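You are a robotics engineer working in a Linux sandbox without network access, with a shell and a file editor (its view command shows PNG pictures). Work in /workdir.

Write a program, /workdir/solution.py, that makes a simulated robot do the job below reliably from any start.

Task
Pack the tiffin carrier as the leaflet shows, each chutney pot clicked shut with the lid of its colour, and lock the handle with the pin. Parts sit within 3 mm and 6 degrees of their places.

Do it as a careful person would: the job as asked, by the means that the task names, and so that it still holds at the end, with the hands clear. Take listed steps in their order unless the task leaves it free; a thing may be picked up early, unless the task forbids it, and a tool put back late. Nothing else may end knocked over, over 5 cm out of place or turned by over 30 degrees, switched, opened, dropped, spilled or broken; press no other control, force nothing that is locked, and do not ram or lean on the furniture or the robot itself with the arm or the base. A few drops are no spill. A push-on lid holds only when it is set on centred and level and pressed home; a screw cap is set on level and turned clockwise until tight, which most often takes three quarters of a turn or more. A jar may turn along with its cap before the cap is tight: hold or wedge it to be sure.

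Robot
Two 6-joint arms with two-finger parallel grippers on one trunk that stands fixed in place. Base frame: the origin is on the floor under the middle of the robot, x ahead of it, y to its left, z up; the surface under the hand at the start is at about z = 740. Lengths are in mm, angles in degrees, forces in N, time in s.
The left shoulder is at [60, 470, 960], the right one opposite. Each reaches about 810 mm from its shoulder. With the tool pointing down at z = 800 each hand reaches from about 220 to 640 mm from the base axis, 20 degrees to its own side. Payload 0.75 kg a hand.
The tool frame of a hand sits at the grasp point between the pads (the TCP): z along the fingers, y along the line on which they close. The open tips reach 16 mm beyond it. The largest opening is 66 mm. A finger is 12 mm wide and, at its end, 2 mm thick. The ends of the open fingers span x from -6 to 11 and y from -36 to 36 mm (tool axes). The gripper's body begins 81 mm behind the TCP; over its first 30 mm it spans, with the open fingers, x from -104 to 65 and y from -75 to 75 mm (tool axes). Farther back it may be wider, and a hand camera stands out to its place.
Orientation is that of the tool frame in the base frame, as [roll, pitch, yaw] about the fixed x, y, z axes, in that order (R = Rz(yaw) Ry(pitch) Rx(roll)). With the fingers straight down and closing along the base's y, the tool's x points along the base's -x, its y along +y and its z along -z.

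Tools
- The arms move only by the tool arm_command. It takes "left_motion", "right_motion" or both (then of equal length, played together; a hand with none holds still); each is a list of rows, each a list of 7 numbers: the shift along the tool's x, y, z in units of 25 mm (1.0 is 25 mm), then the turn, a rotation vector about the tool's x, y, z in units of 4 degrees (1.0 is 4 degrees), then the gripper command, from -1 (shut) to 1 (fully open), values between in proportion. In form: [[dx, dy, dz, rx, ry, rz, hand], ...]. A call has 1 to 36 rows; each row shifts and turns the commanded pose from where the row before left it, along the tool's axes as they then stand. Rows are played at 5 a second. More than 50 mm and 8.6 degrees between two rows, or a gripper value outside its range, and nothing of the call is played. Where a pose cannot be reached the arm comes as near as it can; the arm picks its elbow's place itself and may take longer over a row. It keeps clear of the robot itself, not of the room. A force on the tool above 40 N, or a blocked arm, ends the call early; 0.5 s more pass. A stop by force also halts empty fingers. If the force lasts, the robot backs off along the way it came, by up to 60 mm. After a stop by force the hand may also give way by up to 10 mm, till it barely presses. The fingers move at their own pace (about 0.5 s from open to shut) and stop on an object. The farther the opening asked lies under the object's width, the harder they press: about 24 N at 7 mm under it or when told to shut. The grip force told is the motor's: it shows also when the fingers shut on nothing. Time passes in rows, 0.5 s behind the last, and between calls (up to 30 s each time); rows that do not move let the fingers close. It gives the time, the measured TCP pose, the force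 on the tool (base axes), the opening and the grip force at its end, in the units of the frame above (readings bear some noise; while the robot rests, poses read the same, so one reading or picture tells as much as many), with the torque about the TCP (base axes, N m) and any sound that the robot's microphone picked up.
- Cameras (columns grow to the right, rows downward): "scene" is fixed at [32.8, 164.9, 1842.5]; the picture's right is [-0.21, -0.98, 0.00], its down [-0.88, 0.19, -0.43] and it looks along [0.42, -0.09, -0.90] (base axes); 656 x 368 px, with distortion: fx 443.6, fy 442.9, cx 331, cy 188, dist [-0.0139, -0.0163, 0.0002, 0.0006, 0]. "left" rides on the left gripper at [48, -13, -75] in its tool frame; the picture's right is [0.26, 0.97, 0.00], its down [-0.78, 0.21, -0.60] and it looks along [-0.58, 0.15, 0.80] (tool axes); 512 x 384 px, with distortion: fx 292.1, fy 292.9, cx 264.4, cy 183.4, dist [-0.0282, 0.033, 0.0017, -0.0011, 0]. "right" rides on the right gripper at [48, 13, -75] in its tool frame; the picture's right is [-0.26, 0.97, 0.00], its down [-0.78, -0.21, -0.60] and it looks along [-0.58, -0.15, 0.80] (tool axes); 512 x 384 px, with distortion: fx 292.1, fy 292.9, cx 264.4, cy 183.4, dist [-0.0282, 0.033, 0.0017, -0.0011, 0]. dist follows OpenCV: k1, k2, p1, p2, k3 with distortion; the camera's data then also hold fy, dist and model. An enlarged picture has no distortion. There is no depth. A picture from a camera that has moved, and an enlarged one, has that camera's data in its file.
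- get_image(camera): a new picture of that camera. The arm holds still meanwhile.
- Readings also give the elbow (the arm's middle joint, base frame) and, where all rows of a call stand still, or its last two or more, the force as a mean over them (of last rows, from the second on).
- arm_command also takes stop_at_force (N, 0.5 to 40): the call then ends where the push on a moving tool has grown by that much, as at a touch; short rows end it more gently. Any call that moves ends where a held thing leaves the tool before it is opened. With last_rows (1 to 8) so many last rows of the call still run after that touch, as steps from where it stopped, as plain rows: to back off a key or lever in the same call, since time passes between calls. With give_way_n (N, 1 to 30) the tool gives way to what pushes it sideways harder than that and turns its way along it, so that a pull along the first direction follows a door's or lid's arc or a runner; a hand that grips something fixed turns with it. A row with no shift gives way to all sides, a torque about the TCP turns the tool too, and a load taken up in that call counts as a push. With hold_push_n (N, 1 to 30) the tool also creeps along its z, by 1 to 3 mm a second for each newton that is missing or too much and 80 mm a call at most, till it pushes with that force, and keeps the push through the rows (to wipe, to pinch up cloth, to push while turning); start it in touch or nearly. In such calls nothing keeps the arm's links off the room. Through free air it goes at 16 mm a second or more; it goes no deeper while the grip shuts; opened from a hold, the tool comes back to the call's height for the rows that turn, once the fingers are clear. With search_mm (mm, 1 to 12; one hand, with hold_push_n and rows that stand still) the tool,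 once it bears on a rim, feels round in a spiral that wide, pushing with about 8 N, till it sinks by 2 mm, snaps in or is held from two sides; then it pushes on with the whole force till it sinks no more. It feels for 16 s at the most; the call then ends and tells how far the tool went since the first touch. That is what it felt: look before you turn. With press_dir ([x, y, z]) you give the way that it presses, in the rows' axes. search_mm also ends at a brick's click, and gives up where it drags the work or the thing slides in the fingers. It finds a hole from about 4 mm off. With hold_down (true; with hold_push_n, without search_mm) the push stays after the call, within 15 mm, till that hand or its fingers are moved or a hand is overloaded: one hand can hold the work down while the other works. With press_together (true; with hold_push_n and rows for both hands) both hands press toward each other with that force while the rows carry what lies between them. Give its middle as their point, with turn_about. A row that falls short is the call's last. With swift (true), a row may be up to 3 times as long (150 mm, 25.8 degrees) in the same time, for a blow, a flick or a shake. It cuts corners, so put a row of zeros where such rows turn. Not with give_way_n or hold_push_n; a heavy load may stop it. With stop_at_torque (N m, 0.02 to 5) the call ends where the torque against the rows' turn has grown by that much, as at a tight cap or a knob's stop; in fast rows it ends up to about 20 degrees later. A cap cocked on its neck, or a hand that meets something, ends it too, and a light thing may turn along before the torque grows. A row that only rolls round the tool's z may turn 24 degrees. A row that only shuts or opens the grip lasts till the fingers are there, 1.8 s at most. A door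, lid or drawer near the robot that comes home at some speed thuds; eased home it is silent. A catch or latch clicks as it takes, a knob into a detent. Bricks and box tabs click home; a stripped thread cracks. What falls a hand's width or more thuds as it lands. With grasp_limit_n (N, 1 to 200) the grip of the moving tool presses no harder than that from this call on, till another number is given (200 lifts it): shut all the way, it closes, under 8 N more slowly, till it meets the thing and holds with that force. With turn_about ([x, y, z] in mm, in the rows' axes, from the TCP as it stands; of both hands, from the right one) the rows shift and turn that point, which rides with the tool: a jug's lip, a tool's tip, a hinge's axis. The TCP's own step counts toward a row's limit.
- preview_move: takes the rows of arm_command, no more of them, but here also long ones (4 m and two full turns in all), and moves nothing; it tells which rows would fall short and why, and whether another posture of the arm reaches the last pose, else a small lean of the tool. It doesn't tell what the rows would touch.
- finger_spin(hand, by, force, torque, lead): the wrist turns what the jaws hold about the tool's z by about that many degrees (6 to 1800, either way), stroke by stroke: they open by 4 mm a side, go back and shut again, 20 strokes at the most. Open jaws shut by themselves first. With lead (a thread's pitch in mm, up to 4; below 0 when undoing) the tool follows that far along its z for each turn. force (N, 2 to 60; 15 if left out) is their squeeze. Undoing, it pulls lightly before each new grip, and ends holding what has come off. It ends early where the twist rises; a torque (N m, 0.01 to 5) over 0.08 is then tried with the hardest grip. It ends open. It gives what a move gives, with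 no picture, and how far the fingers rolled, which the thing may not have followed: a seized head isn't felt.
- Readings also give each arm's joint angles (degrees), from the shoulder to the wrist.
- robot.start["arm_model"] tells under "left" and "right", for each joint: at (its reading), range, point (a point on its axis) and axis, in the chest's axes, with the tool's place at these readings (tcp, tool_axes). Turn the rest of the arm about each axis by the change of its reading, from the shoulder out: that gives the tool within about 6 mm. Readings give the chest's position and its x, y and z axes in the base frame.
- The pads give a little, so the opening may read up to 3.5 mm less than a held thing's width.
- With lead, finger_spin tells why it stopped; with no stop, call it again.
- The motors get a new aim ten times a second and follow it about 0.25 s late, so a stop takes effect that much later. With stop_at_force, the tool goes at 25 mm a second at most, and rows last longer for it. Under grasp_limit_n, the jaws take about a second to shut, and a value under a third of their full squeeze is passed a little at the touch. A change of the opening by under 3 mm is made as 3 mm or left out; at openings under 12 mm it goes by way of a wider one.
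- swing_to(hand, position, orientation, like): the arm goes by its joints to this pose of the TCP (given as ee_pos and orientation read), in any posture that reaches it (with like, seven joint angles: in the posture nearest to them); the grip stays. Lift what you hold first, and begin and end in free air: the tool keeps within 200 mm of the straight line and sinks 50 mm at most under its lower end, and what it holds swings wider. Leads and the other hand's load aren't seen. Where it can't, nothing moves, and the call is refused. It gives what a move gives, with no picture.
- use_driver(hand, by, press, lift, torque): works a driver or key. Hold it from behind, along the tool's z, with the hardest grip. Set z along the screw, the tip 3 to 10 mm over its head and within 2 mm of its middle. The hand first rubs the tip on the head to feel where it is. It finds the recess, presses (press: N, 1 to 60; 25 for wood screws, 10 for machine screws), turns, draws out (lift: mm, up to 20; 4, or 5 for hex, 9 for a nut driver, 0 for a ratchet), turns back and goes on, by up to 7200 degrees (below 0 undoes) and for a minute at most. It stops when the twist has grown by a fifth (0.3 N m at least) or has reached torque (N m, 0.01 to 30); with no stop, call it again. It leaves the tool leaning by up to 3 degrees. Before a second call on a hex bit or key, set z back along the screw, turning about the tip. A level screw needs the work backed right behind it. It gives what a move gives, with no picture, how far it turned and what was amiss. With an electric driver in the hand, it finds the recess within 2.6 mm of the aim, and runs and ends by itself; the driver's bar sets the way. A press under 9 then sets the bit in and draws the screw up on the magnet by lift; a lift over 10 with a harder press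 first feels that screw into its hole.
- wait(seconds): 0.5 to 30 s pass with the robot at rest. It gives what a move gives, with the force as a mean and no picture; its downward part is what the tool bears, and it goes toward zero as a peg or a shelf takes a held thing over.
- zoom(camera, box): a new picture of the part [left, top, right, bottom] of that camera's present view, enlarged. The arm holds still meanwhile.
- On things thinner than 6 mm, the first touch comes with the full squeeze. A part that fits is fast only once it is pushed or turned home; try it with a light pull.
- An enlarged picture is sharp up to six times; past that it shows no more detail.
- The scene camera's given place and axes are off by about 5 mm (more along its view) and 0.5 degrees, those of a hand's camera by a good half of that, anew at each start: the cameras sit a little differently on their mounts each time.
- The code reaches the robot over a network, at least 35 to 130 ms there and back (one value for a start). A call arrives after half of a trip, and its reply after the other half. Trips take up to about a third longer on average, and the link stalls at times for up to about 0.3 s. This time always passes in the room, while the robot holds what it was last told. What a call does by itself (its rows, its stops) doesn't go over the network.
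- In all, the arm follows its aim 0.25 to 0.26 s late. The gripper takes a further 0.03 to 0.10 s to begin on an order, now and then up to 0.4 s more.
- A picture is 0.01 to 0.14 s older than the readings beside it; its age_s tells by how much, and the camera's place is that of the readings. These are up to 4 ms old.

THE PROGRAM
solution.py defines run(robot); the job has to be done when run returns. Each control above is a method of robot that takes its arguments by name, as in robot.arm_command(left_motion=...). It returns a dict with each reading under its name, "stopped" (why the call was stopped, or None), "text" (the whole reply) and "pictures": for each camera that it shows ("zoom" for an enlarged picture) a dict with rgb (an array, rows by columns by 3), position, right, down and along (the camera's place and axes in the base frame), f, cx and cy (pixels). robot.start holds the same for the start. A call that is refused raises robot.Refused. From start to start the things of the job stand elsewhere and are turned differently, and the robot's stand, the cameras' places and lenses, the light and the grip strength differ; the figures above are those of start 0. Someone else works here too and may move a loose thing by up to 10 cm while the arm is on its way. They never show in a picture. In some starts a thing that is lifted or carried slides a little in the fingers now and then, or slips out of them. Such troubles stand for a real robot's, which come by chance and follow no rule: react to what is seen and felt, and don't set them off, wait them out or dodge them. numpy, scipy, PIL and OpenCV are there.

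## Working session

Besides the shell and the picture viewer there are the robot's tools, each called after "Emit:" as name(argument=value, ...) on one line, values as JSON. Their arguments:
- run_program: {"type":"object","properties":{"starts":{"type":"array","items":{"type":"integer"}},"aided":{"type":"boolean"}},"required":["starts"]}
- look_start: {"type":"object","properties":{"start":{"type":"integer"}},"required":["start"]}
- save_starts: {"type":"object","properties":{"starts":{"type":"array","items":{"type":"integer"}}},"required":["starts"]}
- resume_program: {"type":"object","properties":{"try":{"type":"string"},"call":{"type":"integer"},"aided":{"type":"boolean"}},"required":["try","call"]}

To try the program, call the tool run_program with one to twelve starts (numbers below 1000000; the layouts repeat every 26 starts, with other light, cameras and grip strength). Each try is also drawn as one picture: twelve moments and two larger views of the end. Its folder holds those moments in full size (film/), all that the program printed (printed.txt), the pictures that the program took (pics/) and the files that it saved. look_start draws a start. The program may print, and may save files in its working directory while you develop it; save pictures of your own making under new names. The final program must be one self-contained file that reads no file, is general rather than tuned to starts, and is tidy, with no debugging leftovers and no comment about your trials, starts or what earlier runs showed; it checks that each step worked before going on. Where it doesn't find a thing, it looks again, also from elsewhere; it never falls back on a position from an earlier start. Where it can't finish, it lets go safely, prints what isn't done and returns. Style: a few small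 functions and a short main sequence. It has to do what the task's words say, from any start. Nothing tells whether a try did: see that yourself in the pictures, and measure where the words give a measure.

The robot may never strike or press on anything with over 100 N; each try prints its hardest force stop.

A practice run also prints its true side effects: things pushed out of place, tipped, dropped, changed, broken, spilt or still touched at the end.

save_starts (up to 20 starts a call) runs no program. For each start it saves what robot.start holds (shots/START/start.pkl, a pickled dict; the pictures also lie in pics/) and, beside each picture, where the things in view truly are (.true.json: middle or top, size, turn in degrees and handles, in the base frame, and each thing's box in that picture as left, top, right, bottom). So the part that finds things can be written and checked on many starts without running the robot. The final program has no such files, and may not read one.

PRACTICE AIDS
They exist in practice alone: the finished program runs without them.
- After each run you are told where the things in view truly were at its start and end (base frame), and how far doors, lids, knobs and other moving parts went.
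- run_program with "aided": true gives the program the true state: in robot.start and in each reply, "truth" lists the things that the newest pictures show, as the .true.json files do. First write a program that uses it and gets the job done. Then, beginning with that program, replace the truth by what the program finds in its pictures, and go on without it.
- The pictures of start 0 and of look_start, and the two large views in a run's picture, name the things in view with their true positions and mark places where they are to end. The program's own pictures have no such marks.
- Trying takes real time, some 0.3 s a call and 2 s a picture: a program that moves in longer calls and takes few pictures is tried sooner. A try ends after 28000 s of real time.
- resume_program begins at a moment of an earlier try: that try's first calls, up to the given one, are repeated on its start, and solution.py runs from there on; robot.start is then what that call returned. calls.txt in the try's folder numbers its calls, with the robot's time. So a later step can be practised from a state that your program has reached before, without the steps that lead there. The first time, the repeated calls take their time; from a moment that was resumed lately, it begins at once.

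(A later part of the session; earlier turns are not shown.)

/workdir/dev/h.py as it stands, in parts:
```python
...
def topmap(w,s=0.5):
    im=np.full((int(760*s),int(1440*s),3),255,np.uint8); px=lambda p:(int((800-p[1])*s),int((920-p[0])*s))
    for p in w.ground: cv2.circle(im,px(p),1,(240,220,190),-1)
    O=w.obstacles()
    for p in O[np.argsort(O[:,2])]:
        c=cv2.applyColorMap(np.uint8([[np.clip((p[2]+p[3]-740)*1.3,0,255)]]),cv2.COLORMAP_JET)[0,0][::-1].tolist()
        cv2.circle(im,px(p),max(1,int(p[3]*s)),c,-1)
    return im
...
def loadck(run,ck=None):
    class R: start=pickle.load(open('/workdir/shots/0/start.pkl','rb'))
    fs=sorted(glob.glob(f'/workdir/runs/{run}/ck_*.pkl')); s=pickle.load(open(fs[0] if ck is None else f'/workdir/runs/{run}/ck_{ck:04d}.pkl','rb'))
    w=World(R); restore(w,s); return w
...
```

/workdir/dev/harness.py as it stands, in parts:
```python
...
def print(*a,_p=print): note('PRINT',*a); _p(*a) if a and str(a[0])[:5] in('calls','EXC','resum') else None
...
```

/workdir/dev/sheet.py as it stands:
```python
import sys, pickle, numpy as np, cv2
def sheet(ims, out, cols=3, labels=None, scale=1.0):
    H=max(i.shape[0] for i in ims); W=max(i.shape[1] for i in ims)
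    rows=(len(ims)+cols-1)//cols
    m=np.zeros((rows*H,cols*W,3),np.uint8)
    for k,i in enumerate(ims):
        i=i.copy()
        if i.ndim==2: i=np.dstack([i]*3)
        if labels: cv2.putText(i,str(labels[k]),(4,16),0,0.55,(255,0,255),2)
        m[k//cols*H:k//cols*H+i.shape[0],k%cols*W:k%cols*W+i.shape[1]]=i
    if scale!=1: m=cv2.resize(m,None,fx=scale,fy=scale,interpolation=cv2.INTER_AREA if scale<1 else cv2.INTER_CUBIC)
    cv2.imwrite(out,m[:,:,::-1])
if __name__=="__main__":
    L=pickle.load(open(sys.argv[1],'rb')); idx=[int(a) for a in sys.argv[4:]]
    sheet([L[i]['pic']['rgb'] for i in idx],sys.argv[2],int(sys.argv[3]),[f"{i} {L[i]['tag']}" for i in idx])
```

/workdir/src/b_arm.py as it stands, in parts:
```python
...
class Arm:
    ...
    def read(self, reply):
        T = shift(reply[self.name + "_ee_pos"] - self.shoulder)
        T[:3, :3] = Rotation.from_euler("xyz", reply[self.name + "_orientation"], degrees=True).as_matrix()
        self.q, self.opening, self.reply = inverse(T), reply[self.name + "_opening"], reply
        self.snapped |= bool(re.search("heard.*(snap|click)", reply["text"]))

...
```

```bash
cd /workdir; cat src/i_hand.py src/j_job.py
```

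```text
# ---------------------------------------------------------------- taking and setting down

class Target:
    """Where a part is to go: a pose in the frame of the thing that is to bear it, or else on the table.

    A part that has play on its bearer is also kept true to the carrier, and aimed halfway between the two.
    """

    def __init__(self, place, base=None, carrier=None):
        self.place, self.base, self.carrier = place, base, carrier

    def poses(self):
        frames = [upright([*thing.pose[:2, 3], self.base.pose[2, 3]], yaw_of(thing.pose)) for thing in (self.base, self.carrier) if thing]
        return [T @ self.place for T in frames or [np.eye(4)]]

    def pose(self):
        return blend(self.poses()[0], self.poses()[-1], 0.5)


def approach(world, arm, way):
    """Takes the hand to the outer end of a way that it is to go in by."""
    route(world, arm, arm.toward(way[-1]))
    arm.resync()
    arm.settle(way[-1], 3.0, 6.0)
    arm.way = way


def withdraw(arm):
    """Draws the hand out from wherever it is on its way in."""
    way, arm.way, arm.wish = arm.way, [], arm.q.copy()
    gone = lambda T: np.linalg.norm((T - way[0])[:3, 3])
    rest = [T for T in way if gone(T) > gone(arm.tool()) + 3]
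    for stops, mm in ((rest[:1], 4.0), (rest[1:], 10.0)):
        if stops:
            arm.line(*stops, mm=mm, dither=0)


def grasp(world, plan, thing):
    """Closes the hand on the thing as planned, looking at it twice on the way."""
    arm, grip, thing.pose = plan.arm, plan.grip, plan.source
    along = lambda offsets: [shift(offset) @ thing.pose @ grip.pose for offset in offsets]
    offsets, packed = way_in(world, thing.pose, grip, plan.way), inside(world, thing.pose)
    look = lambda: sight_stack(world, arm.look(), 2.0) if packed else sight(arm.look(), thing)
    arm.jaws = WIDEST
    approach(world, arm, along(offsets))
    look()
    arm.jaws = max(grip.width + (4 if packed else 9), 11)
    arm.line(*along(offsets)[-2:0:-1])
    arm.settle(along(offsets)[1], 1.2, 4.0)
    look()
    arm.way = along(offsets)
    arm.line(arm.way[0], mm=5.0)
    for _ in range(3):
        if 1.5 < abs(arm.miss()[2]) < 7:
            arm.line(shift(Z * arm.miss()[2] / 2) @ arm.way[0])
            arm.wish = arm.toward(arm.way[0])
    if np.linalg.norm(arm.miss()) > 7:
        raise Trouble(f"something is in the way at the {thing.name}")
    arm.set_jaws(0, grip.force)
    thing.home = thing.home if packed and thing.home is not None else thing.pose
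    arm.load, arm.plan, arm.hold, arm.way = thing, plan, inv(arm.tool()) @ thing.pose, along(plan.way)


def take(world, plan, thing):
    """Lifts the thing as planned and measures how it sits in the fingers."""
    fresh = thing.shape.small or not inside(world, thing.pose)
    grasp(world, plan, thing)
    withdraw(plan.arm)
    sight_load(plan.arm, plan.arm.look(), fresh)


def slide(world, plan, thing, target):
    """Takes a part that lies a little beside its place, and slides it there without lifting it out."""
    arm = plan.arm
    grasp(world, plan, thing)
    arm.hold[1, 3] = inv(plan.grip.pose)[1, 3]
    try:
        if arm.holding():
            arm.settle(shift((target.pose() - arm.tool() @ arm.hold)[:3, 3] * [1, 1, 0] + Z) @ arm.tool(), 0.5, 3.0)
    finally:
        release(arm)


class Placing:
    """The way by which the load in this hand goes to a target, kept up to date by looking."""

    def __init__(self, world, arm, target):
        self.world, self.arm, self.target, thing = world, arm, target, arm.load
        self.grip = copy.copy(arm.plan.grip)
        self.grip.pose, self.grip.drop = inv(arm.hold), self.grip.drop if target.base else min(self.grip.drop, 1)
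        near = around(world.obstacles(thing), target.pose()[:3, 3], 350)
        _, pose, self.offsets = rate(world, arm, thing, self.grip, target.pose(), near, False, 4.0, -2.0)
        if pose is None:
            raise Trouble(f"the {thing.name} cannot be set down as it is held")
        self.variant = inv(target.pose()) @ pose
        approach(world, arm, [self.tool(offset) for offset in self.offsets])

    def tool(self, offset=0 * Z):
        return shift(offset + Z * self.grip.drop) @ self.target.pose() @ self.variant @ inv(self.arm.hold)

    def align(self):
        """Looks at the load, and at the carrier and the pot where they are to bear it."""
        view, base = self.arm.look(), self.target.base
        sight_load(self.arm, view)
        if base:
            sight_stack(self.world, past_load(view), 1.5)
        if base and base.shape in POTS.values():
            pose, share = fit([into_tin(self.world, past_load(view))], base.shape, base.pose, [0.7, 0.7, 0.3, 0, 0, 0], reach=2.0)
            base.pose = pose if convincing(base.shape, share) else base.pose
        self.arm.way = [self.tool(offset) for offset in self.offsets]


def lower(arm, T, brink, play, along):
    """Lowers the load from its brink to the tool pose T; where it bears too early, it tries beside that."""
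    across = np.cross(Z, along)
    for tries, aside in enumerate((0 * along, 1.5 * along, -1.5 * along, 1.5 * across, -1.5 * across, 3 * along, -3 * along)):
        arm.settle(shift(aside + Z * brink) @ T)
        for height in [brink - 15, 12, 0] if brink > 30 else [brink - 15, 0] if brink > 15 else [0]:
            stops = [shift(aside + Z * height) @ T]
            if not height:
                stops.append(arm.tool(arm.pressing(arm.toward(stops[0]), 2.5)))
            arm.line(*stops, mm=6.0)
            if (arm.tool() - T)[2, 3] > (height + 6 if height else play + 0.4 * tries):
                break
        else:
            return
        brink = brink if height else min(brink, (arm.tool() - T)[2, 3] + 8)
    raise Trouble(f"the {arm.load.name} does not go down into its place")


def release(arm, fall=0.0):
    """Lets go of the load and draws the hand back."""
    arm.set_jaws(max(arm.plan.grip.width + 4, 12))
    arm.load.pose, arm.load = shift(-Z * fall) @ arm.tool() @ arm.hold, None
    arm.way = [shift((arm.tool() - arm.way[0])[:3, 3] * [1, 1, 0]) @ T for T in arm.way]
    withdraw(arm)


def lay_down(world, arm, pose, look=True):
    """Lays the load down at this pose outside the carrier."""
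    placing = Placing(world, arm, Target(pose))
    if look:
        placing.align()
    arm.line(*arm.way[-2:0:-1], placing.tool(), mm=5.0)
    release(arm, placing.grip.drop)


def put(world, arm, target):
    """Sets the load into the carrier, lets go and draws back."""
    shape, placing = arm.load.shape, Placing(world, arm, target)
    tips = world.carrier.pose[2, 3] + POST_TOP - target.pose()[2, 3]
    brink = tips - 30 if shape in TINS else tips + 7 if shape is HANDLE else 13
    placing.align()
    arm.line(*(placing.tool(offset) for offset in placing.offsets[::-1] if offset[2] > max(brink, 24) + 5),
             placing.tool(Z * max(brink, 24)))
    placing.align()
    if placing.grip.drop:
        arm.line(placing.tool(Z * 6), mm=5.0)
        arm.settle(placing.tool(), 0.8, 2.5)
    else:
        lower(arm, placing.tool(), brink, 8 if shape in CAPS.values() else 0.6 if shape is LID else 4.5, world.carrier.pose[:3, 0])
    if shape is TINS[0] and np.linalg.norm(pull := nearer(world, arm)) >= 10:
        before = arm.tool()
        arm.line(shift(pull) @ arm.tool(arm.wish), mm=3.0)
        pulled = shift((arm.tool() - before)[:3, 3] * [1, 1, 0])
        world.move_stack(world.carrier, pulled @ world.carrier.pose)
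    release(arm, placing.grip.drop)


def fingertips_over(world, arm, thing, height):
    """Brings the closed fingers in over a part of this height; gives the tool pose at which their tips touch it."""
    top, best = shift(Z * height) @ upright(thing.pose[:3, 3], yaw_of(thing.pose)), (2.5, None, None)
    near = around(world.obstacles(thing), top[:3, 3], 250)
    for lean, tilt in itertools.product(range(-30, 46, 10), range(-30, 31, 10)):
        grip = Grip(np.eye(4), 16, lean, 0, 0, tilt)
        tips = carry(grip.pose, box([-4, 8], [0], [16]))
        grip.pose = shift(-tips[tips[:, 2] < tips[:, 2].min() + 0.1].mean(0)) @ grip.pose
        risk, pose, offsets = rate(world, arm, thing, grip, top, near, False, best[0] - 3 * grip.cost)
        best = best if pose is None else (risk + 3 * grip.cost, pose @ grip.pose, offsets)
    _, T, offsets = best
    if T is None:
        raise Trouble(f"the fingers do not reach the {thing.name}")
    arm.set_jaws(0, 10)
    approach(world, arm, [shift(offset) @ T for offset in offsets])
    arm.line(*arm.way[-2:0:-1])
    return T


def click_shut(world, arm, cap):
    """Presses a lid home on its pot with the closed fingers, as gently as will do."""
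    T = fingertips_over(world, arm, cap, 9.5)
    for newtons in (14, 22, 29, 35):
        arm.settle(shift(Z * 12) @ T)
        arm.line(T, mm=4.0)
        arm.press(newtons)
        if arm.snapped:
            return withdraw(arm)
    raise Trouble(f"the {cap.name} does not click shut")


def coax(world, arm, roll, target):
    """Draws a roll that lies a little beside its place over to it, with the fingertips laid lightly on it."""
    pull = (target.pose() - roll.pose)[:3, 3] * [1, 1, 0]
    T, pull = fingertips_over(world, arm, roll, ROLL.rest), pull + 1.5 * unit(pull)
    arm.settle(shift(Z * 7) @ T, 1.0, 1.0)
    arm.line(shift(-Z * 2.5) @ T, mm=2.0)
    arm.line(shift(pull - Z * 2.5) @ T, mm=0.7)
    arm.line(shift(pull + Z * 8) @ T, mm=2.0)
    withdraw(arm)


def thread_pin(world, arm, target):
    """One try to push the pin through both uprights; tells through how many its tip went.

    Between the uprights the hand gives way sideways, so that the pin does not lever the carrier round.
    """
    sight_tip(world, arm)
    placing = Placing(world, arm, target)
    view = past_load(arm.look(carry(world.carrier.pose, [-POST, 0, HOLE_HEIGHT]), 50))
    sight_posts(world, view, HOLES, [0.7, 1.2, 1, 0, 0, 0.4], [shift(Y * y) for y in range(-4, 5, 2)])
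    (ahead, across), aside = target.pose()[:3, :2].T, 0 * Z
    arm.settle(placing.tool(-157 * ahead), 0.7, 0.7, carry(arm.hold, TIP.middle))
    for out, mm in ((144, 1.5), (131, 3), (90, 4), (50, 4), (21, 4), (21, 4), (9, 1.5), (1, 1.5)):
        arm.way = [placing.tool(offset + aside) for offset in placing.offsets]
        arm.line(placing.tool(aside - out * ahead), mm=mm)
        if mm < 4 and arm.miss() @ ahead > 3:
            return int(out < 100)
        if mm == 4 and abs(arm.miss() @ across) > 0.8:
            aside = aside - across * (arm.miss() @ across)
    return 2


def insert_pin(world, arm, target):
    """Pushes the pin home. Where its tip bears on an upright, it is drawn out, measured anew and aimed a little aside."""
    asides, misses = [0 * Y, 0 * Y, 2 * Y, -2 * Y, 2 * Z, -2 * Z], [0, 0]
    while max(misses) < len(asides):
        near, far = (asides[count] for count in misses)
        place = target.place @ shift(near + far / 2) @ turn(np.degrees(np.cross(X, far) / (2 * POST)))
        holes = thread_pin(world, arm, Target(place, target.base))
        if holes == 2:
            arm.way = [arm.tool() @ shift(-Z * back) for back in (0, 20, 50)]
            return release(arm)
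        misses[holes] += 1
        withdraw(arm)
        sight_closed(world, arm)
    raise Trouble("the pin does not find the holes")


# ---------------------------------------------------------------- the job

def leaflet(world):
    """The leaflet's steps in their order: which kind of part goes where."""
    carrier, ribbed, wells, quartered = world.things[:4]
    yield TINS[0], Target(shift(Z * SEAT), carrier)
    for y in (LANE, -LANE, 0):
        yield ROLL, Target(shift([0, y, TIN_FLOOR + ROLL.rest]), ribbed, carrier)
    yield TINS[1], Target(shift(Z * PITCH), ribbed, carrier)
    for colour, x in (("green", -WELL), ("green", WELL), ("red", 0)):
        yield POTS[colour], Target(shift([x, 0, TIN_FLOOR]), wells)
    for colour in ("green", "red"):
        for pot in world.of(POTS[colour]):
            yield CAPS[colour], Target(shift(Z * CAP_HEIGHT), pot)
    yield TINS[2], Target(shift(Z * PITCH), wells, carrier)
    for x, y in itertools.product((-QUARTER, QUARTER), repeat=2):
        yield LADDOO, Target(shift([x, y, TIN_FLOOR + LADDOO.rest]), quartered, carrier)
    yield LID, Target(shift(Z * PITCH), quartered, carrier)
    yield HANDLE, Target(shift(Z * HANDLE_HEIGHT), carrier)
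    yield PIN, Target(shift(Z * HOLE_HEIGHT), carrier)


def misfit(thing, target, across=None, turned=4.5):
    """How far a thing is from its place: 1 is as far as is let pass."""
    shape, worst = thing.shape, 0.0
    across = across or (2.4 if shape.small or shape is HANDLE else 1.9)
    tilted = np.inf if shape in (ROLL, LADDOO, PIN) else 1.5 if shape in (LID, *TINS) else 4.5
    for off in (inv(pose) @ thing.pose for pose in target.poses()):
        tilt, yaw = np.degrees(np.arccos(np.clip([off[2, 2], abs(off[0, 0])], -1, 1)))
        worst = max(worst, np.hypot(*off[:2, 3]) / across, off[2, 3] / 3.5, tilt / tilted, yaw / turned * bool(shape.period))
    return worst


def seated(world, thing, target):
    """Whether a part is in its place, a pot's lid with a click; each correction widens what is let pass."""
    if thing.shape in CAPS.values():
        return world.packer.snapped and misfit(thing, target) < 2
    return misfit(thing, target) < 1 + 0.12 * thing.corrections


def inspect(world, arm, thing, target):
    """Measures how a part sits in the carrier; raises Trouble if it is not about in its place."""
    shape, carrier = thing.shape, world.carrier
    view = look_at(world, arm, carry(target.pose(), shape.middle), 240)
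    if thing is not world.top():
        sight_stack(world, view, 3.0)
    views, look, yaw = [into_tin(world, view) if shape.small else view], against_steel(shape), 3 * bool(shape.period)
    fitted = lambda T: fit(views, look, T, [4, 4, 3, 3, 3, yaw], reach=7.0)
    pose, share = fitted(target.pose())
    if shape is PIN and share < 0.58:
        askew = [upright(-POST * X, swing) @ shift((POST - out) * X) for out in range(0, 61, 12) for swing in range(-8, 9, 4)]
        pose, share = max((fitted(target.pose() @ T) for T in askew), key=lambda pair: pair[1])
    if not convincing(shape, share):
        raise Trouble(f"the {thing.name} is not to be seen in its place")
    if pose[2, 2] > np.cos(np.radians(1.5 if shape is LID else 8 if shape in TINS else 4)):
        pose = fit(views, look, upright(pose[:3, 3], yaw_of(pose)), [3, 3, 2, 0, 0, yaw], reach=4.0)[0]
    thing.pose = pose
    if thing is world.top() and abs((pose - target.pose())[2, 3]) < 8:
        thing.pose = upright([*pose[:2, 3], target.pose()[2, 3]], yaw_of(pose))
        offset, tilt = sight_seat(world, arm, thing)
        if offset is not None:
            world.move_stack(carrier, shift((pose - carrier.pose)[:3, 3] * [1, 1, 0] - offset) @ carrier.pose)
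        sight_posts(world, view, POSTS, [0.2, 0.2, 0, 0, 0, 0.7], [turn(Z * degrees) for degrees in range(-4, 5, 2)])
        thing.pose = pose if shape is LID else pose @ turn(tilt)


def move(world, thing, target):
    """Makes the next move of a thing: into its place, or to a spot where it can be taken better. Gives the arm."""
    thing.corrections += inside(world, thing.pose)
    shape, goal = thing.shape, target.pose()
    slight = misfit(thing, target, 9, 2 if shape is PIN else 10) < 1 and shape not in (*POTS.values(), *CAPS.values())
    if slight and shape is ROLL:
        coax(world, world.packer, thing, target)
        return world.packer
    if slight:
        thing.pose = shift((thing.pose - goal)[:3, 3] * [1, 1, 0]) @ goal
    plan = best_plan(world, thing, goal, "slide") if slight else plan_for(world, thing, goal)
    if plan.grip is None:
        raise Trouble(f"no grip reaches the {thing.name}")
    arm = plan.arm
    park(world, world.helper if arm is world.packer else world.packer)
    if shape is PIN:
        sight_closed(world, arm)
    if slight:
        slide(world, plan, thing, target)
        return arm
    take(world, plan, thing)
    if plan.target is goal:
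        (insert_pin if shape is PIN else put)(world, arm, target)
        thing.pose = target.pose()
    else:
        lay_down(world, arm, plan.target)
        arm.set_jaws(WIDEST)
        sight(arm.look(), thing)
    return arm


def finish(world, arm, thing, target):
    """Checks a part that lies in the carrier, and clicks it shut if it is a pot's lid."""
    inspect(world, arm, thing, target)
    if thing.shape in CAPS.values() and not arm.snapped and misfit(thing, target) < 2:
        click_shut(world, arm, thing)
        inspect(world, arm, thing, target)
    if seated(world, thing, target):
        thing.pose, thing.packed = upright([*thing.pose[:2, 3], target.pose()[2, 3]], yaw_of(thing.pose)), True


def empty_hand(world, arm):
    """Draws the hand out, and lays what it holds back where it came from, or else where that is easiest."""
    for attempt in range(5):
        try:
            if arm.load and not arm.holding():
                arm.load.pose, arm.load = arm.tool() @ arm.hold, None
            withdraw(arm)
            if arm.load:
                arm.hold = inv(arm.plan.grip.pose) if attempt else arm.hold
                spots = [*free_spots(world, arm.load, arm, attempt), arm.plan.source] if attempt > 1 else [arm.load.home]
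                spot = min(spots, key=lambda pose: Plan(world, arm, arm.load, pose, pose, [arm.plan.grip]).risk)
                lay_down(world, arm, spot, look=not attempt)
            return
        except Trouble as why:
            print(why)


def next_part(world, shape):
    """The loose part of this kind to go on with: one that is in the carrier, else the easiest to get."""
    return min((thing for thing in world.of(shape) if not thing.packed), key=lambda thing: (
        np.inf if thing.pose is None else -1 if inside(world, thing.pose)
        else 300 * thing.troubles + np.linalg.norm(thing.pose[:3, 3] - world.packer.shoulder)))


def pack(world, shape, target):
    """Brings one part of this kind into its place; after trouble it looks again and tries anew."""
    world.packer.snapped, lost = False, None
    for _ in range(20):
        arm, thing = world.packer, lost or next_part(world, shape)
        try:
            if lost or thing.pose is None:
                find_again(world, thing)
                if thing.pose is None or shape.small or not inside(world, thing.pose):
                    find_carrier(world)
                lost, thing = None, next_part(world, shape)
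            if thing.pose is None:
                raise Trouble(f"the {thing.name} is not in sight")
            if not seated(world, thing, target):
                arm = move(world, thing, target)
            if inside(world, thing.pose):
                park(world, world.helper if arm is world.packer else world.packer)
                finish(world, arm, thing, target)
            if thing.packed:
                return
        except Trouble as why:
            print(why)
            lost, thing.troubles = thing, thing.troubles + 1
            for arm in world.arms:
                empty_hand(world, arm)
            if thing.troubles > 7 or any(arm.load for arm in world.arms):
                break
    raise Trouble(f"the {shape.name} could not be packed")


def run(robot):
    world = World(robot)
    try:
        survey(world)
        for shape, target in leaflet(world):
            pack(world, shape, target)
    except Trouble as why:
        print(f"Stopped: {why}. Not packed:", ", ".join(thing.name for thing in world.things if not thing.packed))
    else:
        print("The carrier is packed and its handle is locked.")
    for arm in world.arms:
        try:
            park(world, arm)
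        except Trouble as why:
            print(why)
```

```bash
cd /workdir; cat dev/h.py dev/harness.py dev/sub.py dev/n.py dev/v2.py
```

```text
# development helpers
import sys,pickle,time,glob,os; sys.path.insert(0,'/workdir/dev')
for _f in sorted(glob.glob('/workdir/src/[a-y]_*.py')): exec(compile(open(_f).read(),_f,'exec'))
from sheet import sheet
np.set_printoptions(suppress=True,precision=2,linewidth=220)
def load(path):
    D=pickle.load(open(path,'rb'))
    class R: start=D['start']
    arms={h:Arm(R,h) for h in('left','right')}; views=[]; truth={}
    for e in D['views']:
        A=arms[e['arm']]; A.q=e['q']; A.opening=e['opening']; views.append(View(A,e['pic']))
        for t in e['truth'] or []: truth[(t['name'],tuple(t['centre']))]=t
    return arms,views,list(truth.values())
def ortho(v,T,w,h,s,grid=10,img=None):
    Xg,Yg=np.meshgrid(np.arange(-w*s,w*s)/s,-np.arange(-h*s,h*s)/s); uv=v.project(carry(T,np.dstack([Xg,Yg,0*Xg]))).astype(np.float32)
    im=cv2.remap(v.rgb if img is None else img,uv[...,0],uv[...,1],cv2.INTER_CUBIC)
    return gridded(im,w,h,s,grid) if grid else im
def gridded(im,w,h,s,grid):
    im=np.ascontiguousarray(im.astype(np.uint8)); ov=im.copy()
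    for k in range(-int(w//grid),int(w//grid)+1):
        x=int(round((k*grid+w)*s)); cv2.line(ov,(x,0),(x,im.shape[0]),(0,255,255) if k else (255,0,0)); cv2.putText(im,str(k*grid),(x+1,im.shape[0]-4),0,0.35,(255,255,0))
    for k in range(-int(h//grid),int(h//grid)+1):
        y=int(round((h-k*grid)*s)); cv2.line(ov,(0,y),(im.shape[1],y),(0,255,255) if k else (255,0,0)); cv2.putText(im,str(k*grid),(1,y-2),0,0.35,(255,255,0))
    return cv2.addWeighted(im,0.7,ov,0.3,0)
def loadc(st,run='012'):
    arms,V,truth=load(f'/workdir/runs/{run}_start{st}/survey.pkl'); c,P=pickle.load(open(f'/workdir/runs/{run}_start{st}/cal.pkl','rb'))
    for a,x in zip(arms.values(),c): a.calibration=x
    for v in V: v.place()
    return arms,V,truth,P

def draw(v,things,scale=1,crop=None):
    im=cv2.resize(v.rgb,None,fx=scale,fy=scale,interpolation=cv2.INTER_CUBIC) if scale!=1 else v.rgb.copy()
    for sh,T in things:
        m=edge_marks(v,sh,T,2.0); near=2*sh.slack+max(.25,.7*v.pixel(carry(T,sh.middle)))
        for a,r in zip(v.project(carry(T,m[:,:3])),m):
            cv2.circle(im,tuple(np.round(((a+.5)*scale-.5)*16).astype(int)),16,(0,255,255) if r[8] and abs(r[7])<near else (255,0,255),-1,cv2.LINE_AA,4)
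    return im

def loadw(st,run='012'):
    D=pickle.load(open(f'/workdir/runs/{run}_start{st}/survey.pkl','rb'))
    class R: start=D['start']
    w=World(R); restore(w,pickle.load(open(f'/workdir/runs/{run}_start{st}/world.pkl','rb'))); return w
def state(w): return dict(cal=[a.calibration for a in w.arms],things=[(t.pose,t.packed) for t in w.things],clutter=w.clutter,ground=w.ground)
def restore(w,s):
    for a,c in zip(w.arms,s['cal']): a.calibration=c
    for t,(p,k) in zip(w.things,s["things"]): t.pose,t.packed=p,k or t.shape is CARRIER
    w.clutter,w.ground=s['clutter'],s['ground']
def topmap(w,s=0.5):
    im=np.full((int(760*s),int(1440*s),3),255,np.uint8); px=lambda p:(int((800-p[1])*s),int((920-p[0])*s))
    for p in w.ground: cv2.circle(im,px(p),1,(240,220,190),-1)
    O=w.obstacles()
    for p in O[np.argsort(O[:,2])]:
        c=cv2.applyColorMap(np.uint8([[np.clip((p[2]+p[3]-740)*1.3,0,255)]]),cv2.COLORMAP_JET)[0,0][::-1].tolist()
        cv2.circle(im,px(p),max(1,int(p[3]*s)),c,-1)
    return im
def use(name): exec(open(f'/workdir/dev/{name}.py').read().split('\nif __name__')[0],globals())
def loadck(run,ck=None):
    class R: start=pickle.load(open('/workdir/shots/0/start.pkl','rb'))
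    fs=sorted(glob.glob(f'/workdir/runs/{run}/ck_*.pkl')); s=pickle.load(open(fs[0] if ck is None else f'/workdir/runs/{run}/ck_{ck:04d}.pkl','rb'))
    w=World(R); restore(w,s); return w
def layout(st):
    return loadck({3:'022_start3',6:'022_start6',7:'022_start7',9:'022_start9',12:'022_start12'}[st]) if st in(3,6,7,9,12) else loadw(st) if st<13 else loadck(sorted(glob.glob(f'/workdir/runs/*_start{st}'))[0].split('/')[-1])

# ================================================================ DEV
import pickle, time, os
np.set_printoptions(suppress=True, precision=1, linewidth=200)
LOG=dict(fits=[],moves=[],notes=[])
class Count:
    def __init__(s,r): s.r=r; s.n=0; s.start=r.start; s.Refused=r.Refused; s.last=r.start
    def __getattr__(s,k):
        f=getattr(s.r,k)
        def g(**kw):
            s.n+=1; out=f(**kw)
            if 'time_s' in out and 'left_ee_pos' in out: s.last=out
            for l in out['text'].split('\n'):
                if any(a in l.lower() for a in ('heard',)): note('  SOUND',l[:150],[k for k in out if 'sound' in k])
            return out
        return g
def note(*a):
    t=' '.join(f'{x:.2f}' if isinstance(x,float) else str(x) for x in a); LOG['notes'].append(f'[{ROBOT.n+BASE_CALL}] '+t)
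def state(w):
    k=lambda t: None if t is None else w.things.index(t)
    return dict(cal=[a.calibration for a in w.arms],things=[(t.pose,t.packed) for t in w.things],clutter=w.clutter,ground=w.ground,homes=[t.home for t in w.things],
      arms=[dict(wish=a.wish,command=a.command,bias=a.bias,jaws=a.jaws,hold=a.hold,way=a.way,plan=None if a.plan is None else dict(source=a.plan.source,way=a.plan.way,grip=a.plan.grip.__dict__),load=k(a.load)) for a in w.arms])
def restore(w,s):
    for a,c,d in zip(w.arms,s['cal'],s['arms']):
        a.calibration=c; a.__dict__.update(d); a.load=None if d['load'] is None else w.things[d['load']]
        if d['plan']: a.plan=Plan.__new__(Plan); a.plan.__dict__.update(d['plan']); a.plan.arm=a; a.plan.grip=Grip.__new__(Grip); a.plan.grip.__dict__.update(d['plan']['grip'])
    for t,(p,k) in zip(w.things,s['things']): t.pose,t.packed=p,k
    w.clutter,w.ground=s['clutter'],s['ground']
    for t,h in zip(w.things,s.get('homes',[])): t.home=h
def checkpoint(w,tag):
    s=state(w); s['tag']=tag; s['call']=ROBOT.n+BASE_CALL; s['key']=key(ROBOT.last)
    pickle.dump(s,open(f'ck_{ROBOT.n+BASE_CALL:04d}.pkl','wb')); note('checkpoint',tag,'t',ROBOT.last.get('time_s'))
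def key(r): return np.r_[r['left_ee_pos'],r['right_ee_pos'],r['time_s']] if 'left_ee_pos' in r else np.zeros(7)
def resumed(w):
    global BASE_CALL
    if ROBOT.start['time_s']<1: return None
    import glob
    best=min(((np.abs(s['key']-key(ROBOT.start)).sum(),f) for f in sorted(glob.glob('/workdir/runs/*/ck_*.pkl'))[-1500:] for s in [pickle.load(open(f,'rb'))]),key=lambda p:p[0])
    s=pickle.load(open(best[1],'rb')); restore(w,s); BASE_CALL=s['call']; print('resumed',s['tag'],round(best[0],1)); return s['tag']
BASE_CALL=0; WATCH=[False]
def packview(w):
    if not hasattr(w,'jpg'): w.jpg=cv2.imencode('.jpg',w.rgb,[cv2.IMWRITE_JPEG_QUALITY,96,cv2.IMWRITE_JPEG_SAMPLING_FACTOR,cv2.IMWRITE_JPEG_SAMPLING_FACTOR_444])[1]
    return {k:v for k,v in w.__dict__.items() if k not in('arm','smooth','clear','rgb')}|dict(clear=cv2.imencode('.png',np.uint8(w.clear>0.5))[1],side=w.arm.side,tool=w.arm.tool(w.q))
_look=Arm.look
def look(self,*a):
    v=_look(self,*a); packview(v); return v
Arm.look=look
_fit=fit
def fit(views,shape,T,sigma=None,about=None,reach=8.0):
    out=_fit(views,shape,T,sigma,about,reach)
    if WATCH[0] and len(views)<=3 and sigma is not None:
        LOG['fits'].append(dict(n=ROBOT.n+BASE_CALL,views=[packview(w) for w in views],name=shape.name,pieces=shape.pieces,slack=shape.slack,T0=T,T=out[0],share=out[1],sigma=sigma,about=about))
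        A=T if about is None else about; d=inv(A)@out[0]@inv(T)@A
        note(f'  fit#{len(LOG["fits"])-1}',shape.name,'hand' if about is not None else '',out[1],(out[0]-T)[:3,3] if about is None else d[:3,3],twist(d))
    return out
_follow=Arm.follow
def follow(self,path,dither=0.0,**o):
    try: _follow(self,path,dither,**o)
    finally: LOG['moves'].append(dict(n=ROBOT.n+BASE_CALL,side=self.side,wish=self.wish,q=self.q,cmd=self.command,bias=self.bias,rows=len(path),dither=float(np.max(dither)),miss=self.miss(),load=self.load.name if self.load else None,force=self.reply[self.name+'_contact_force'],torque=self.reply[self.name+'_wrist_torque']))
Arm.follow=follow
_jaws=Arm.set_jaws
def set_jaws(self,opening,force=200.0):
    m=self.miss(); _jaws(self,opening,force); note('  jaws',float(opening),'->',float(self.opening),'F',float(self.reply[self.name+'_finger_force']),'miss',m,self.miss())
Arm.set_jaws=set_jaws
def truth_of(name):
    return [t for t in (ROBOT.last.get('truth') or []) if name.replace('-',' ').split()[0] in t['name']]
def dump():
    pickle.dump(LOG,open('log.pkl','wb')); open('notes.txt','w').write('\n'.join(LOG['notes'])+'\n')
def print(*a,_p=print): note('PRINT',*a); _p(*a) if a and str(a[0])[:5] in('calls','EXC','resum') else None
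def run(robot):
    global ROBOT
    ROBOT=Count(robot); w=World(ROBOT); t=time.time()
    try: experiment(w,resumed(w))
    except Exception as e:
        import traceback; print('EXC',e if isinstance(e,Trouble) else traceback.format_exc()[-500:])
    finally: dump(); print(f'calls {ROBOT.n} real {time.time()-t:.0f} cpu {time.process_time():.0f}')
def sub(path,*pairs):
    p='/workdir/src/'+path; s=open(p).read()
    for a,b in pairs:
        assert s.count(a)==1,(s.count(a),a); s=s.replace(a,b)
    open(p,'w').write(s)
def span_(path,start,end,new):
    p='/workdir/src/'+path; s=open(p).read(); a=s.index(start); b=s.index(end,a+1) if end else len(s)
    open(p,'w').write(s[:a]+new+s[b:])
# usage: n.py run from to [regex]: notes with runs of fits collapsed to the best
import sys,re
a,b=int(sys.argv[2]),int(sys.argv[3]); pat=sys.argv[4] if len(sys.argv)>4 else '.'; out=[]
for l in open(f'/workdir/runs/{sys.argv[1]}/notes.txt'):
    m=re.match(r'\[(\d+)\]',l)
    if not m or not a<=int(m[1])<=b or 'checkpoint' in l or 'jaws 66' in l: continue
    f=re.match(r'(\[\d+\])\s+fit#\d+ (.*?) (\d\.\d\d) ',l); l=re.sub(r' +',' ',l.strip()).replace('; the commanded pose is now the measured one','')
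    if f and out and out[-1][0]==f.group(1,2):
        out[-1][3]+=1
        if f[3]>out[-1][1]: out[-1][1:3]=f[3],l
    else: out.append([f and f.group(1,2),f and f[3],l,1])
for _,_,l,n in out:
    if re.search(pat,l): print(l[:170]+(f' x{n}' if n>1 else ''))
# usage: v2.py cols scale run:fit[:0]...
exec(open('/workdir/dev/v.py').read().split('\nif __name__')[0])
ims=[];C={}
for k in sys.argv[3:]:
    r,i,*z=k.split(':'); L=C.setdefault(r,None) or logs(r); C[r]=L; f=L['fits'][int(i)]
    ims.append(draw(mkview(f['views'][-1]),[(mkshape(f),f['T0' if z else 'T'])],float(sys.argv[2])))
sheet(ims,'/workdir/tmp/a.png',int(sys.argv[1]),labels=[a[4:] for a in sys.argv[3:]])
```

```bash
cd /workdir; cp -r src bak/v11; ls runs/029_start84 runs/029_start84/pics | head -60; cat runs/029_start84/printed.txt | tail; python3 dev/n.py 029_start84 0 200 | head -20; python3 dev/n.py 029_start88 0 400 | grep -v "fit#" | head -50; cat dev/v.py; cat dev/sheet.py
```

```text
runs/029_start84:
calls.txt
ck_0069.pkl
ck_0139.pkl
ck_0162.pkl
film
film.png
log.pkl
notes.txt
pics
printed.txt
solution.py

runs/029_start84/pics:
000_left.json
000_left.png
000_right.json
000_right.png
000_scene.json
000_scene.png
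006_zoom.json
006_zoom.png
009_zoom.json
009_zoom.png
011_zoom.json
011_zoom.png
014_zoom.json
014_zoom.png
017_zoom.json
017_zoom.png
019_zoom.json
019_zoom.png
022_zoom.json
022_zoom.png
024_zoom.json
024_zoom.png
027_zoom.json
027_zoom.png
030_zoom.json
030_zoom.png
032_zoom.json
032_zoom.png
035_zoom.json
035_zoom.png
037_zoom.json
037_zoom.png
040_zoom.json
040_zoom.png
042_zoom.json
042_zoom.png
045_zoom.json
045_zoom.png
049_zoom.json
049_zoom.png
052_zoom.json
052_zoom.png
054_zoom.json
054_zoom.png
057_zoom.json
057_zoom.png
    spots = free_spots(world, thing, arm, 8)
  File "solution.py", line 1047, in free_spots
    for point in itertools.islice(free_points(world, thing, arm), count):
                 ~~~~~~~~~~~~~~~~^^^^^^^^^^^^^^^^^^^^^^^^^^^^^^^^^^^^^^^
  File "solution.py", line 1039, in free_points
    yield (point := world.ground[merit.argmax()])
                                 ~~~~~~~~~~~~^^
ValueError: attempt to get argmax of an empty sequence

calls 162 real 460 cpu 42
[69] MISSING []
[69] PLAN ribbed tin left 0.05 l0 t0 d0 [337.6 327.9 739.9] -> [476.9 143.4 746.2]
[73] fit#0 ribbed tin 0.67 [-0.7 0.6 0.8] [0. 0. 0.]
[77] fit#1 ribbed tin 0.66 [-1.4 0.4 0.3] [ 0. 0. -1.]
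[79] jaws 0.00 -> 2.40 F 29.30 miss [-0.2 -0.2 -0.4] [-0.2 -0.3 -0.4]
[82] fit#39 ribbed tin hand 0.33 [-0.4 -0.3 0.7] [ 1.6 -1.2 0.3] x61
[82] PRINT the ribbed tin sits badly in the hand
[86] PRINT the left arm stopped: stopped in row 6 (left hand): the held thing left the tool
[95] FOUND ribbed tin [336.6 329.2 739.6] [([345.0, 327.0, 764.0], 0)]
[104] fit#63 carrier 0.92 [-0.1 0. 0.1] [0. 0. 0.]
[104] PLAN ribbed tin left 0.05 l0 t0 d0 [336.6 329.2 739.6] -> [476.9 143.4 746.2]
[108] fit#64 ribbed tin 0.06 [-0.2 -1.8 0.1] [ 0. 0. -7.5]
[108] PRINT the ribbed tin is not where it was
[117] FOUND ribbed tin [350.5 301.8 740. ] [([358.0, 299.0, 764.0], 0)]
[126] fit#65 carrier 0.92 [ 0.3 -0.3 -0.3] [ 0. 0. -0.2]
[126] PLAN ribbed tin left 0.04 l0 t0 d0 [350.5 301.8 740. ] -> [477.1 143.1 745.9]
[130] fit#66 ribbed tin 0.66 [-0.5 0.2 0.9] [ 0. 0. -0.1]
[133] fit#67 ribbed tin 0.55 [ 0. -0.2 0.1] [ 0. 0. -0.4]
[135] jaws 0.00 -> 2.40 F 28.40 miss [ 0.3 -0.1 0.1] [ 0.1 -0.2 0. ]
[138] fit#68 ribbed tin hand 0.74 [-1.3 -0.6 0.6] [ 0.5 -0.7 -0.2]
[69] MISSING []
[69] PLAN ribbed tin left 0.06 l0 t0 d0 [406.2 439.9 740.1] -> [522.5 236.5 746.1]
[80] jaws 0.00 -> 2.50 F 26.70 miss [1.1 1.1 0.4] [0.8 0.7 0.2]
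[101] lower calls 11 [-0.2 0.6 0.7]
[101] nearer [-2.8 -2.8 0. ]
[102] jaws 12.00 -> 12.50 F 0.00 miss [-1.4 0.4 -3.6] [-1.9 0.6 -3.7]
[110] seat [-0.8 0.7 0. ] [ 0.2 0.5 -0. ]
[110] SEEN ribbed tin [0.7 0.9 0.4] [ 0.2 0.5 -0.1] 0.97 misfit 0.58 in carrier [0.7 0.9] [([1.0, 0.0, 30.0], 1.0, 0)]
[111] PLAN cheela roll left 0.54 l-9 t-24 d1 [600.6 50.4 753.9] -> [542. 520. 752.6]
[122] PRINT something is in the way at the cheela roll
[133] FOUND cheela roll [601. 50.2 753.1] [([506.0, -185.0, 761.0], 0), ([605.0, 48.0, 753.0], 0), ([343.0, -240.0, 753.0], 0)]
[142] PLAN none cheela roll
[142] PRINT no grip reaches the cheela roll
[152] FOUND cheela roll [ 339.6 -237.9 754.7] [([506.0, -185.0, 761.0], 0), ([605.0, 48.0, 753.0], 0), ([343.0, -240.0, 753.0], 0)]
[162] PLAN none cheela roll
[162] PRINT no grip reaches the cheela roll
[172] FOUND cheela roll [ 502.5 -182.6 762. ] [([506.0, -185.0, 761.0], 0), ([605.0, 48.0, 753.0], 0), ([343.0, -240.0, 753.0], 0)]
[182] PLAN cheela roll left 1.57 l9 t24 d1 [601. 50.2 753.1] -> [542. 520. 752.6]
[195] jaws 0.00 -> 21.30 F 1.00 miss [0.2 1. 0.6] [-1.6 0.8 -3.5]
[205] jaws 29.00 -> 29.10 F 0.10 miss [-1.7 2.1 -3. ] [-1.9 1.6 -3.4]
[209] PLAN cheela roll left 0.74 l0 t0 d14 [542.4 517.9 754.3] -> [490.9 236.7 762.9]
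[220] jaws 0.00 -> 21.60 F 7.30 miss [-0.6 0. 0.1] [-0. 0.4 0.7]
[237] jaws 29.00 -> 28.60 F 0.10 miss [-0.4 0.4 0.5] [-0.4 0.4 0.4]
[242] SEEN cheela roll [ 0.1 -0.5 1.1] [0. 0. 0.2] 1.00 misfit 0.40 in carrier [ 0.5 31.4] [([0.0, 32.0, 23.0], 1.0, 0)]
[243] PLAN none cheela roll
[243] PRINT no grip reaches the cheela roll
[253] FOUND cheela roll [ 339.9 -238. 754.3] [([506.0, -185.0, 761.0], 0), ([495.0, 235.0, 763.0], 0), ([343.0, -240.0, 753.0], 0)]
[263] PLAN none cheela roll
[263] PRINT no grip reaches the cheela roll
[273] FOUND cheela roll [ 502.8 -182.4 761.9] [([506.0, -185.0, 761.0], 0), ([495.0, 235.0, 763.0], 0), ([343.0, -240.0, 753.0], 0)]
[283] PLAN none cheela roll
[283] PRINT no grip reaches the cheela roll
[293] FOUND cheela roll [ 339.6 -238.1 754.4] [([506.0, -185.0, 761.0], 0), ([495.0, 235.0, 763.0], 0), ([343.0, -240.0, 753.0], 0)]
[303] PLAN none cheela roll
[303] PRINT no grip reaches the cheela roll
[313] FOUND cheela roll [ 502.6 -182.6 762.5] [([506.0, -185.0, 761.0], 0), ([495.0, 235.0, 763.0], 0), ([343.0, -240.0, 753.0], 0)]
[323] PLAN none cheela roll
[323] PRINT no grip reaches the cheela roll
[333] FOUND cheela roll [ 339.7 -237.8 754.7] [([506.0, -185.0, 761.0], 0), ([495.0, 235.0, 763.0], 0), ([343.0, -240.0, 753.0], 0)]
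[343] PLAN none cheela roll
[343] PRINT no grip reaches the cheela roll
[353] FOUND cheela roll [ 502.4 -182.5 762.2] [([506.0, -185.0, 761.0], 0), ([495.0, 235.0, 763.0], 0), ([343.0, -240.0, 753.0], 0)]
[363] PLAN none cheela roll
[363] PRINT no grip reaches the cheela roll
[373] FOUND cheela roll [ 339.8 -238. 754.7] [([506.0, -185.0, 761.0], 0), ([495.0, 235.0, 763.0], 0), ([343.0, -240.0, 753.0], 0)]
[383] PLAN none cheela roll
[383] PRINT no grip reaches the cheela roll
[393] FOUND cheela roll [ 502.6 -182.5 761.8] [([506.0, -185.0, 761.0], 0), ([495.0, 235.0, 763.0], 0), ([343.0, -240.0, 753.0], 0)]
# usage: v.py run_dir cols scale fit#...   draws logged fits
exec(open('/workdir/dev/h.py').read())
def mkview(d):
    v=View.__new__(View); v.__dict__.update(d); v.clear=(cv2.imdecode(d['clear'],0) if 'jpg' in d else d['clear']).astype(np.float32); v.rgb=cv2.imdecode(d['jpg'],1) if 'jpg' in d else d['rgb']; v.smooth=cv2.GaussianBlur(v.rgb.astype(np.float32),(0,0),0.7); return v
def mkshape(f): return Shape(f['name'],f['pieces'],slack=f['slack'])
def logs(run): return pickle.load(open(f'/workdir/runs/{run}/log.pkl','rb'))
if __name__=='__main__':
    L=logs(sys.argv[1]); ims=[]; sc=float(sys.argv[3])
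    for k in sys.argv[4:]:
        f=L['fits'][int(k)]; ims.append(draw(mkview(f['views'][-1]),[(mkshape(f),f['T'])],sc))
    sheet(ims,'/workdir/tmp/a.png',int(sys.argv[2]),labels=sys.argv[4:])
import sys, pickle, numpy as np, cv2
def sheet(ims, out, cols=3, labels=None, scale=1.0):
    H=max(i.shape[0] for i in ims); W=max(i.shape[1] for i in ims)
    rows=(len(ims)+cols-1)//cols
    m=np.zeros((rows*H,cols*W,3),np.uint8)
    for k,i in enumerate(ims):
        i=i.copy()
        if i.ndim==2: i=np.dstack([i]*3)
        if labels: cv2.putText(i,str(labels[k]),(4,16),0,0.55,(255,0,255),2)
        m[k//cols*H:k//cols*H+i.shape[0],k%cols*W:k%cols*W+i.shape[1]]=i
    if scale!=1: m=cv2.resize(m,None,fx=scale,fy=scale,interpolation=cv2.INTER_AREA if scale<1 else cv2.INTER_CUBIC)
    cv2.imwrite(out,m[:,:,::-1])
if __name__=="__main__":
    L=pickle.load(open(sys.argv[1],'rb')); idx=[int(a) for a in sys.argv[4:]]
    sheet([L[i]['pic']['rgb'] for i in idx],sys.argv[2],int(sys.argv[3]),[f"{i} {L[i]['tag']}" for i in idx])
```

```bash
cd /workdir; cat > dev/t75.py <<'E'
exec(open('/workdir/dev/h.py').read())
ims=[]
for r in ['029_start84','029_start88','029_start86','029_start80']:
    w=loadck(r); print(r,len(w.ground), w.ground.min(0) if len(w.ground) else '', w.ground.max(0) if len(w.ground) else '')
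    ims.append(topmap(w))
for r in ['029_start84','029_start88']:
    ims.append(cv2.imread(f'/workdir/runs/{r}/pics/000_scene.png')[:,:,::-1])
sheet(ims,'/workdir/tmp/a.png',2)
E
python3 dev/t75.py
```

```text
029_start84 0  
029_start88 4374 [ 542. -452.  740.] [788. 694. 740.]
029_start86 9275 [ 290. -452.  740.] [752. 694. 740.]
029_start80 9033 [ 290. -452.  740.] [752. 634. 740.]
```

View /workdir/tmp/a.png

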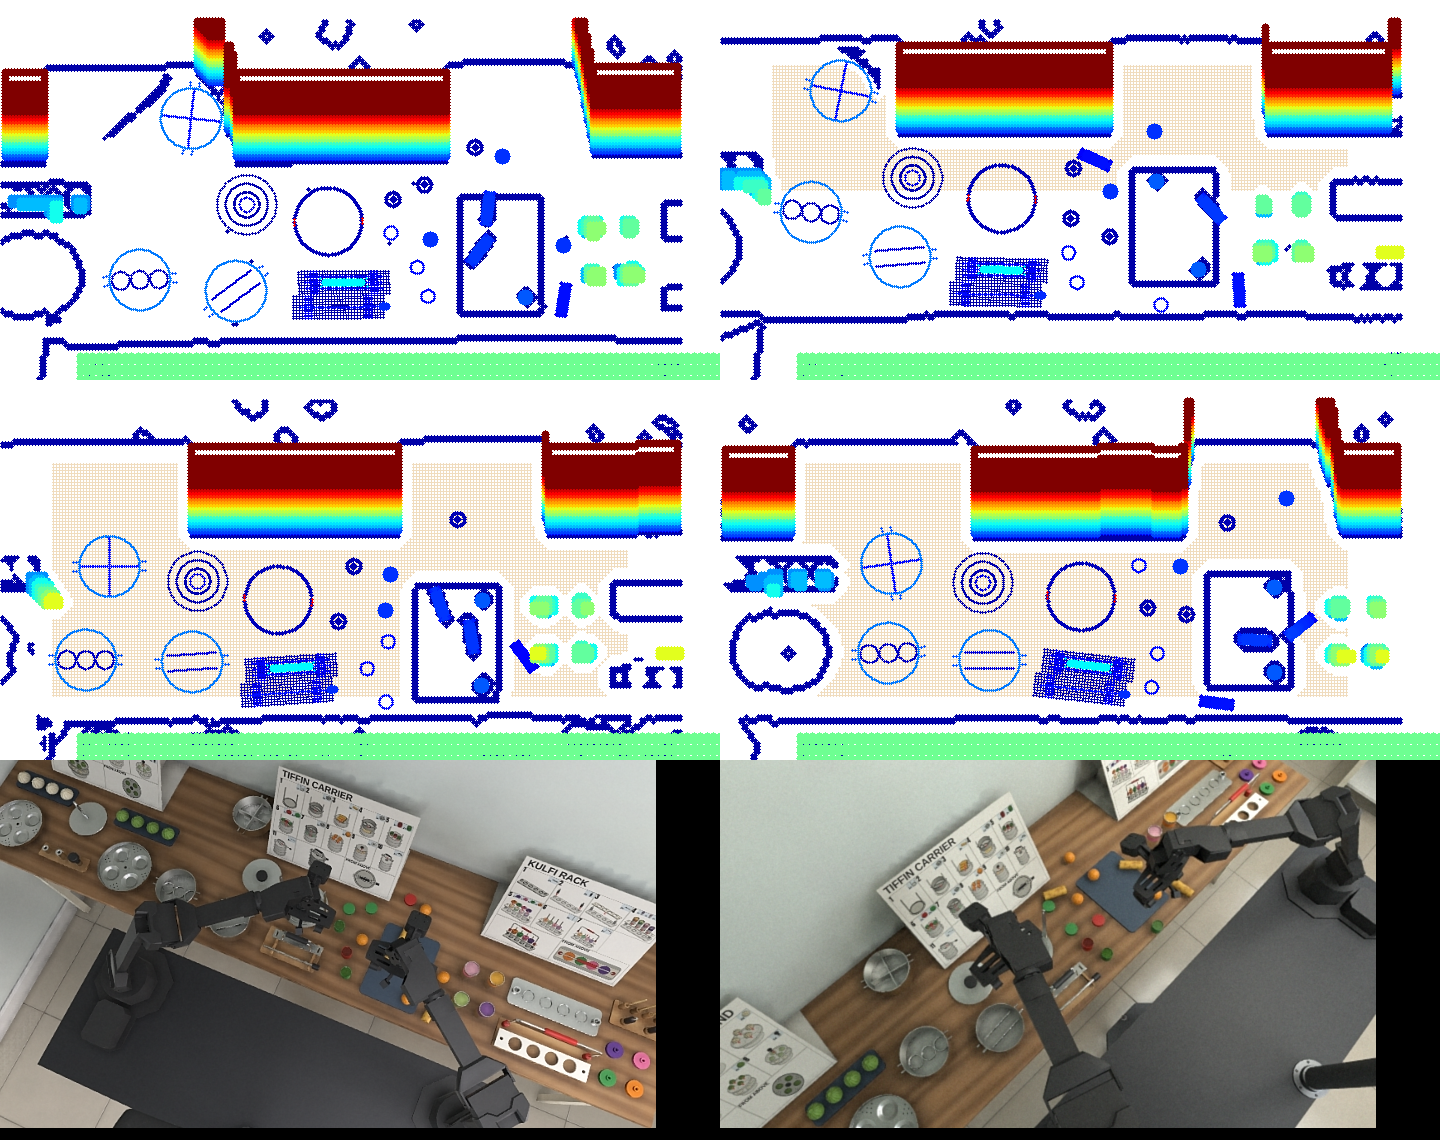

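```bash
cd /workdir; cat runs/029_start84/pics/006_zoom.json | head -c 700; echo; head -12 runs/029_start84/calls.txt | cut -c1-200; cat > dev/t76.py <<'E'
exec(open('/workdir/dev/h.py').read())
import json
ims=[];lab=[]
for r in ['029_start84','029_start88','029_start86']:
    fs=sorted(glob.glob(f'/workdir/runs/{r}/pics/*_zoom.png'))[:32]
    for k in (1,9,17,25):
        ims.append(cv2.resize(cv2.imread(fs[k])[:,:,::-1],(400,300))); lab.append(r[-2:]+' '+str(k))
sheet(ims,'/workdir/tmp/a.png',4,lab)
E
python3 dev/t76.py
```

```text
{"position": [316.1, 61.5, 1169.6], "right": [-0.8674, 0.4769, 0.1426], "down": [0.4805, 0.7276, 0.4897], "along": [0.1297, 0.4932, -0.8601], "f": 291.2, "cx": 263.3, "cy": 183.9, "age_s": 0.031}
1 0.8 s swing_to
2 1.6 s swing_to
3 5.7 s arm_command
4 8.7 s arm_command
5 8.9 s zoom
6 12.3 s arm_command
7 12.4 s zoom
8 17.3 s arm_command
9 17.4 s zoom
10 20.0 s arm_command
11 20.1 s zoom
12 24.2 s arm_command
```

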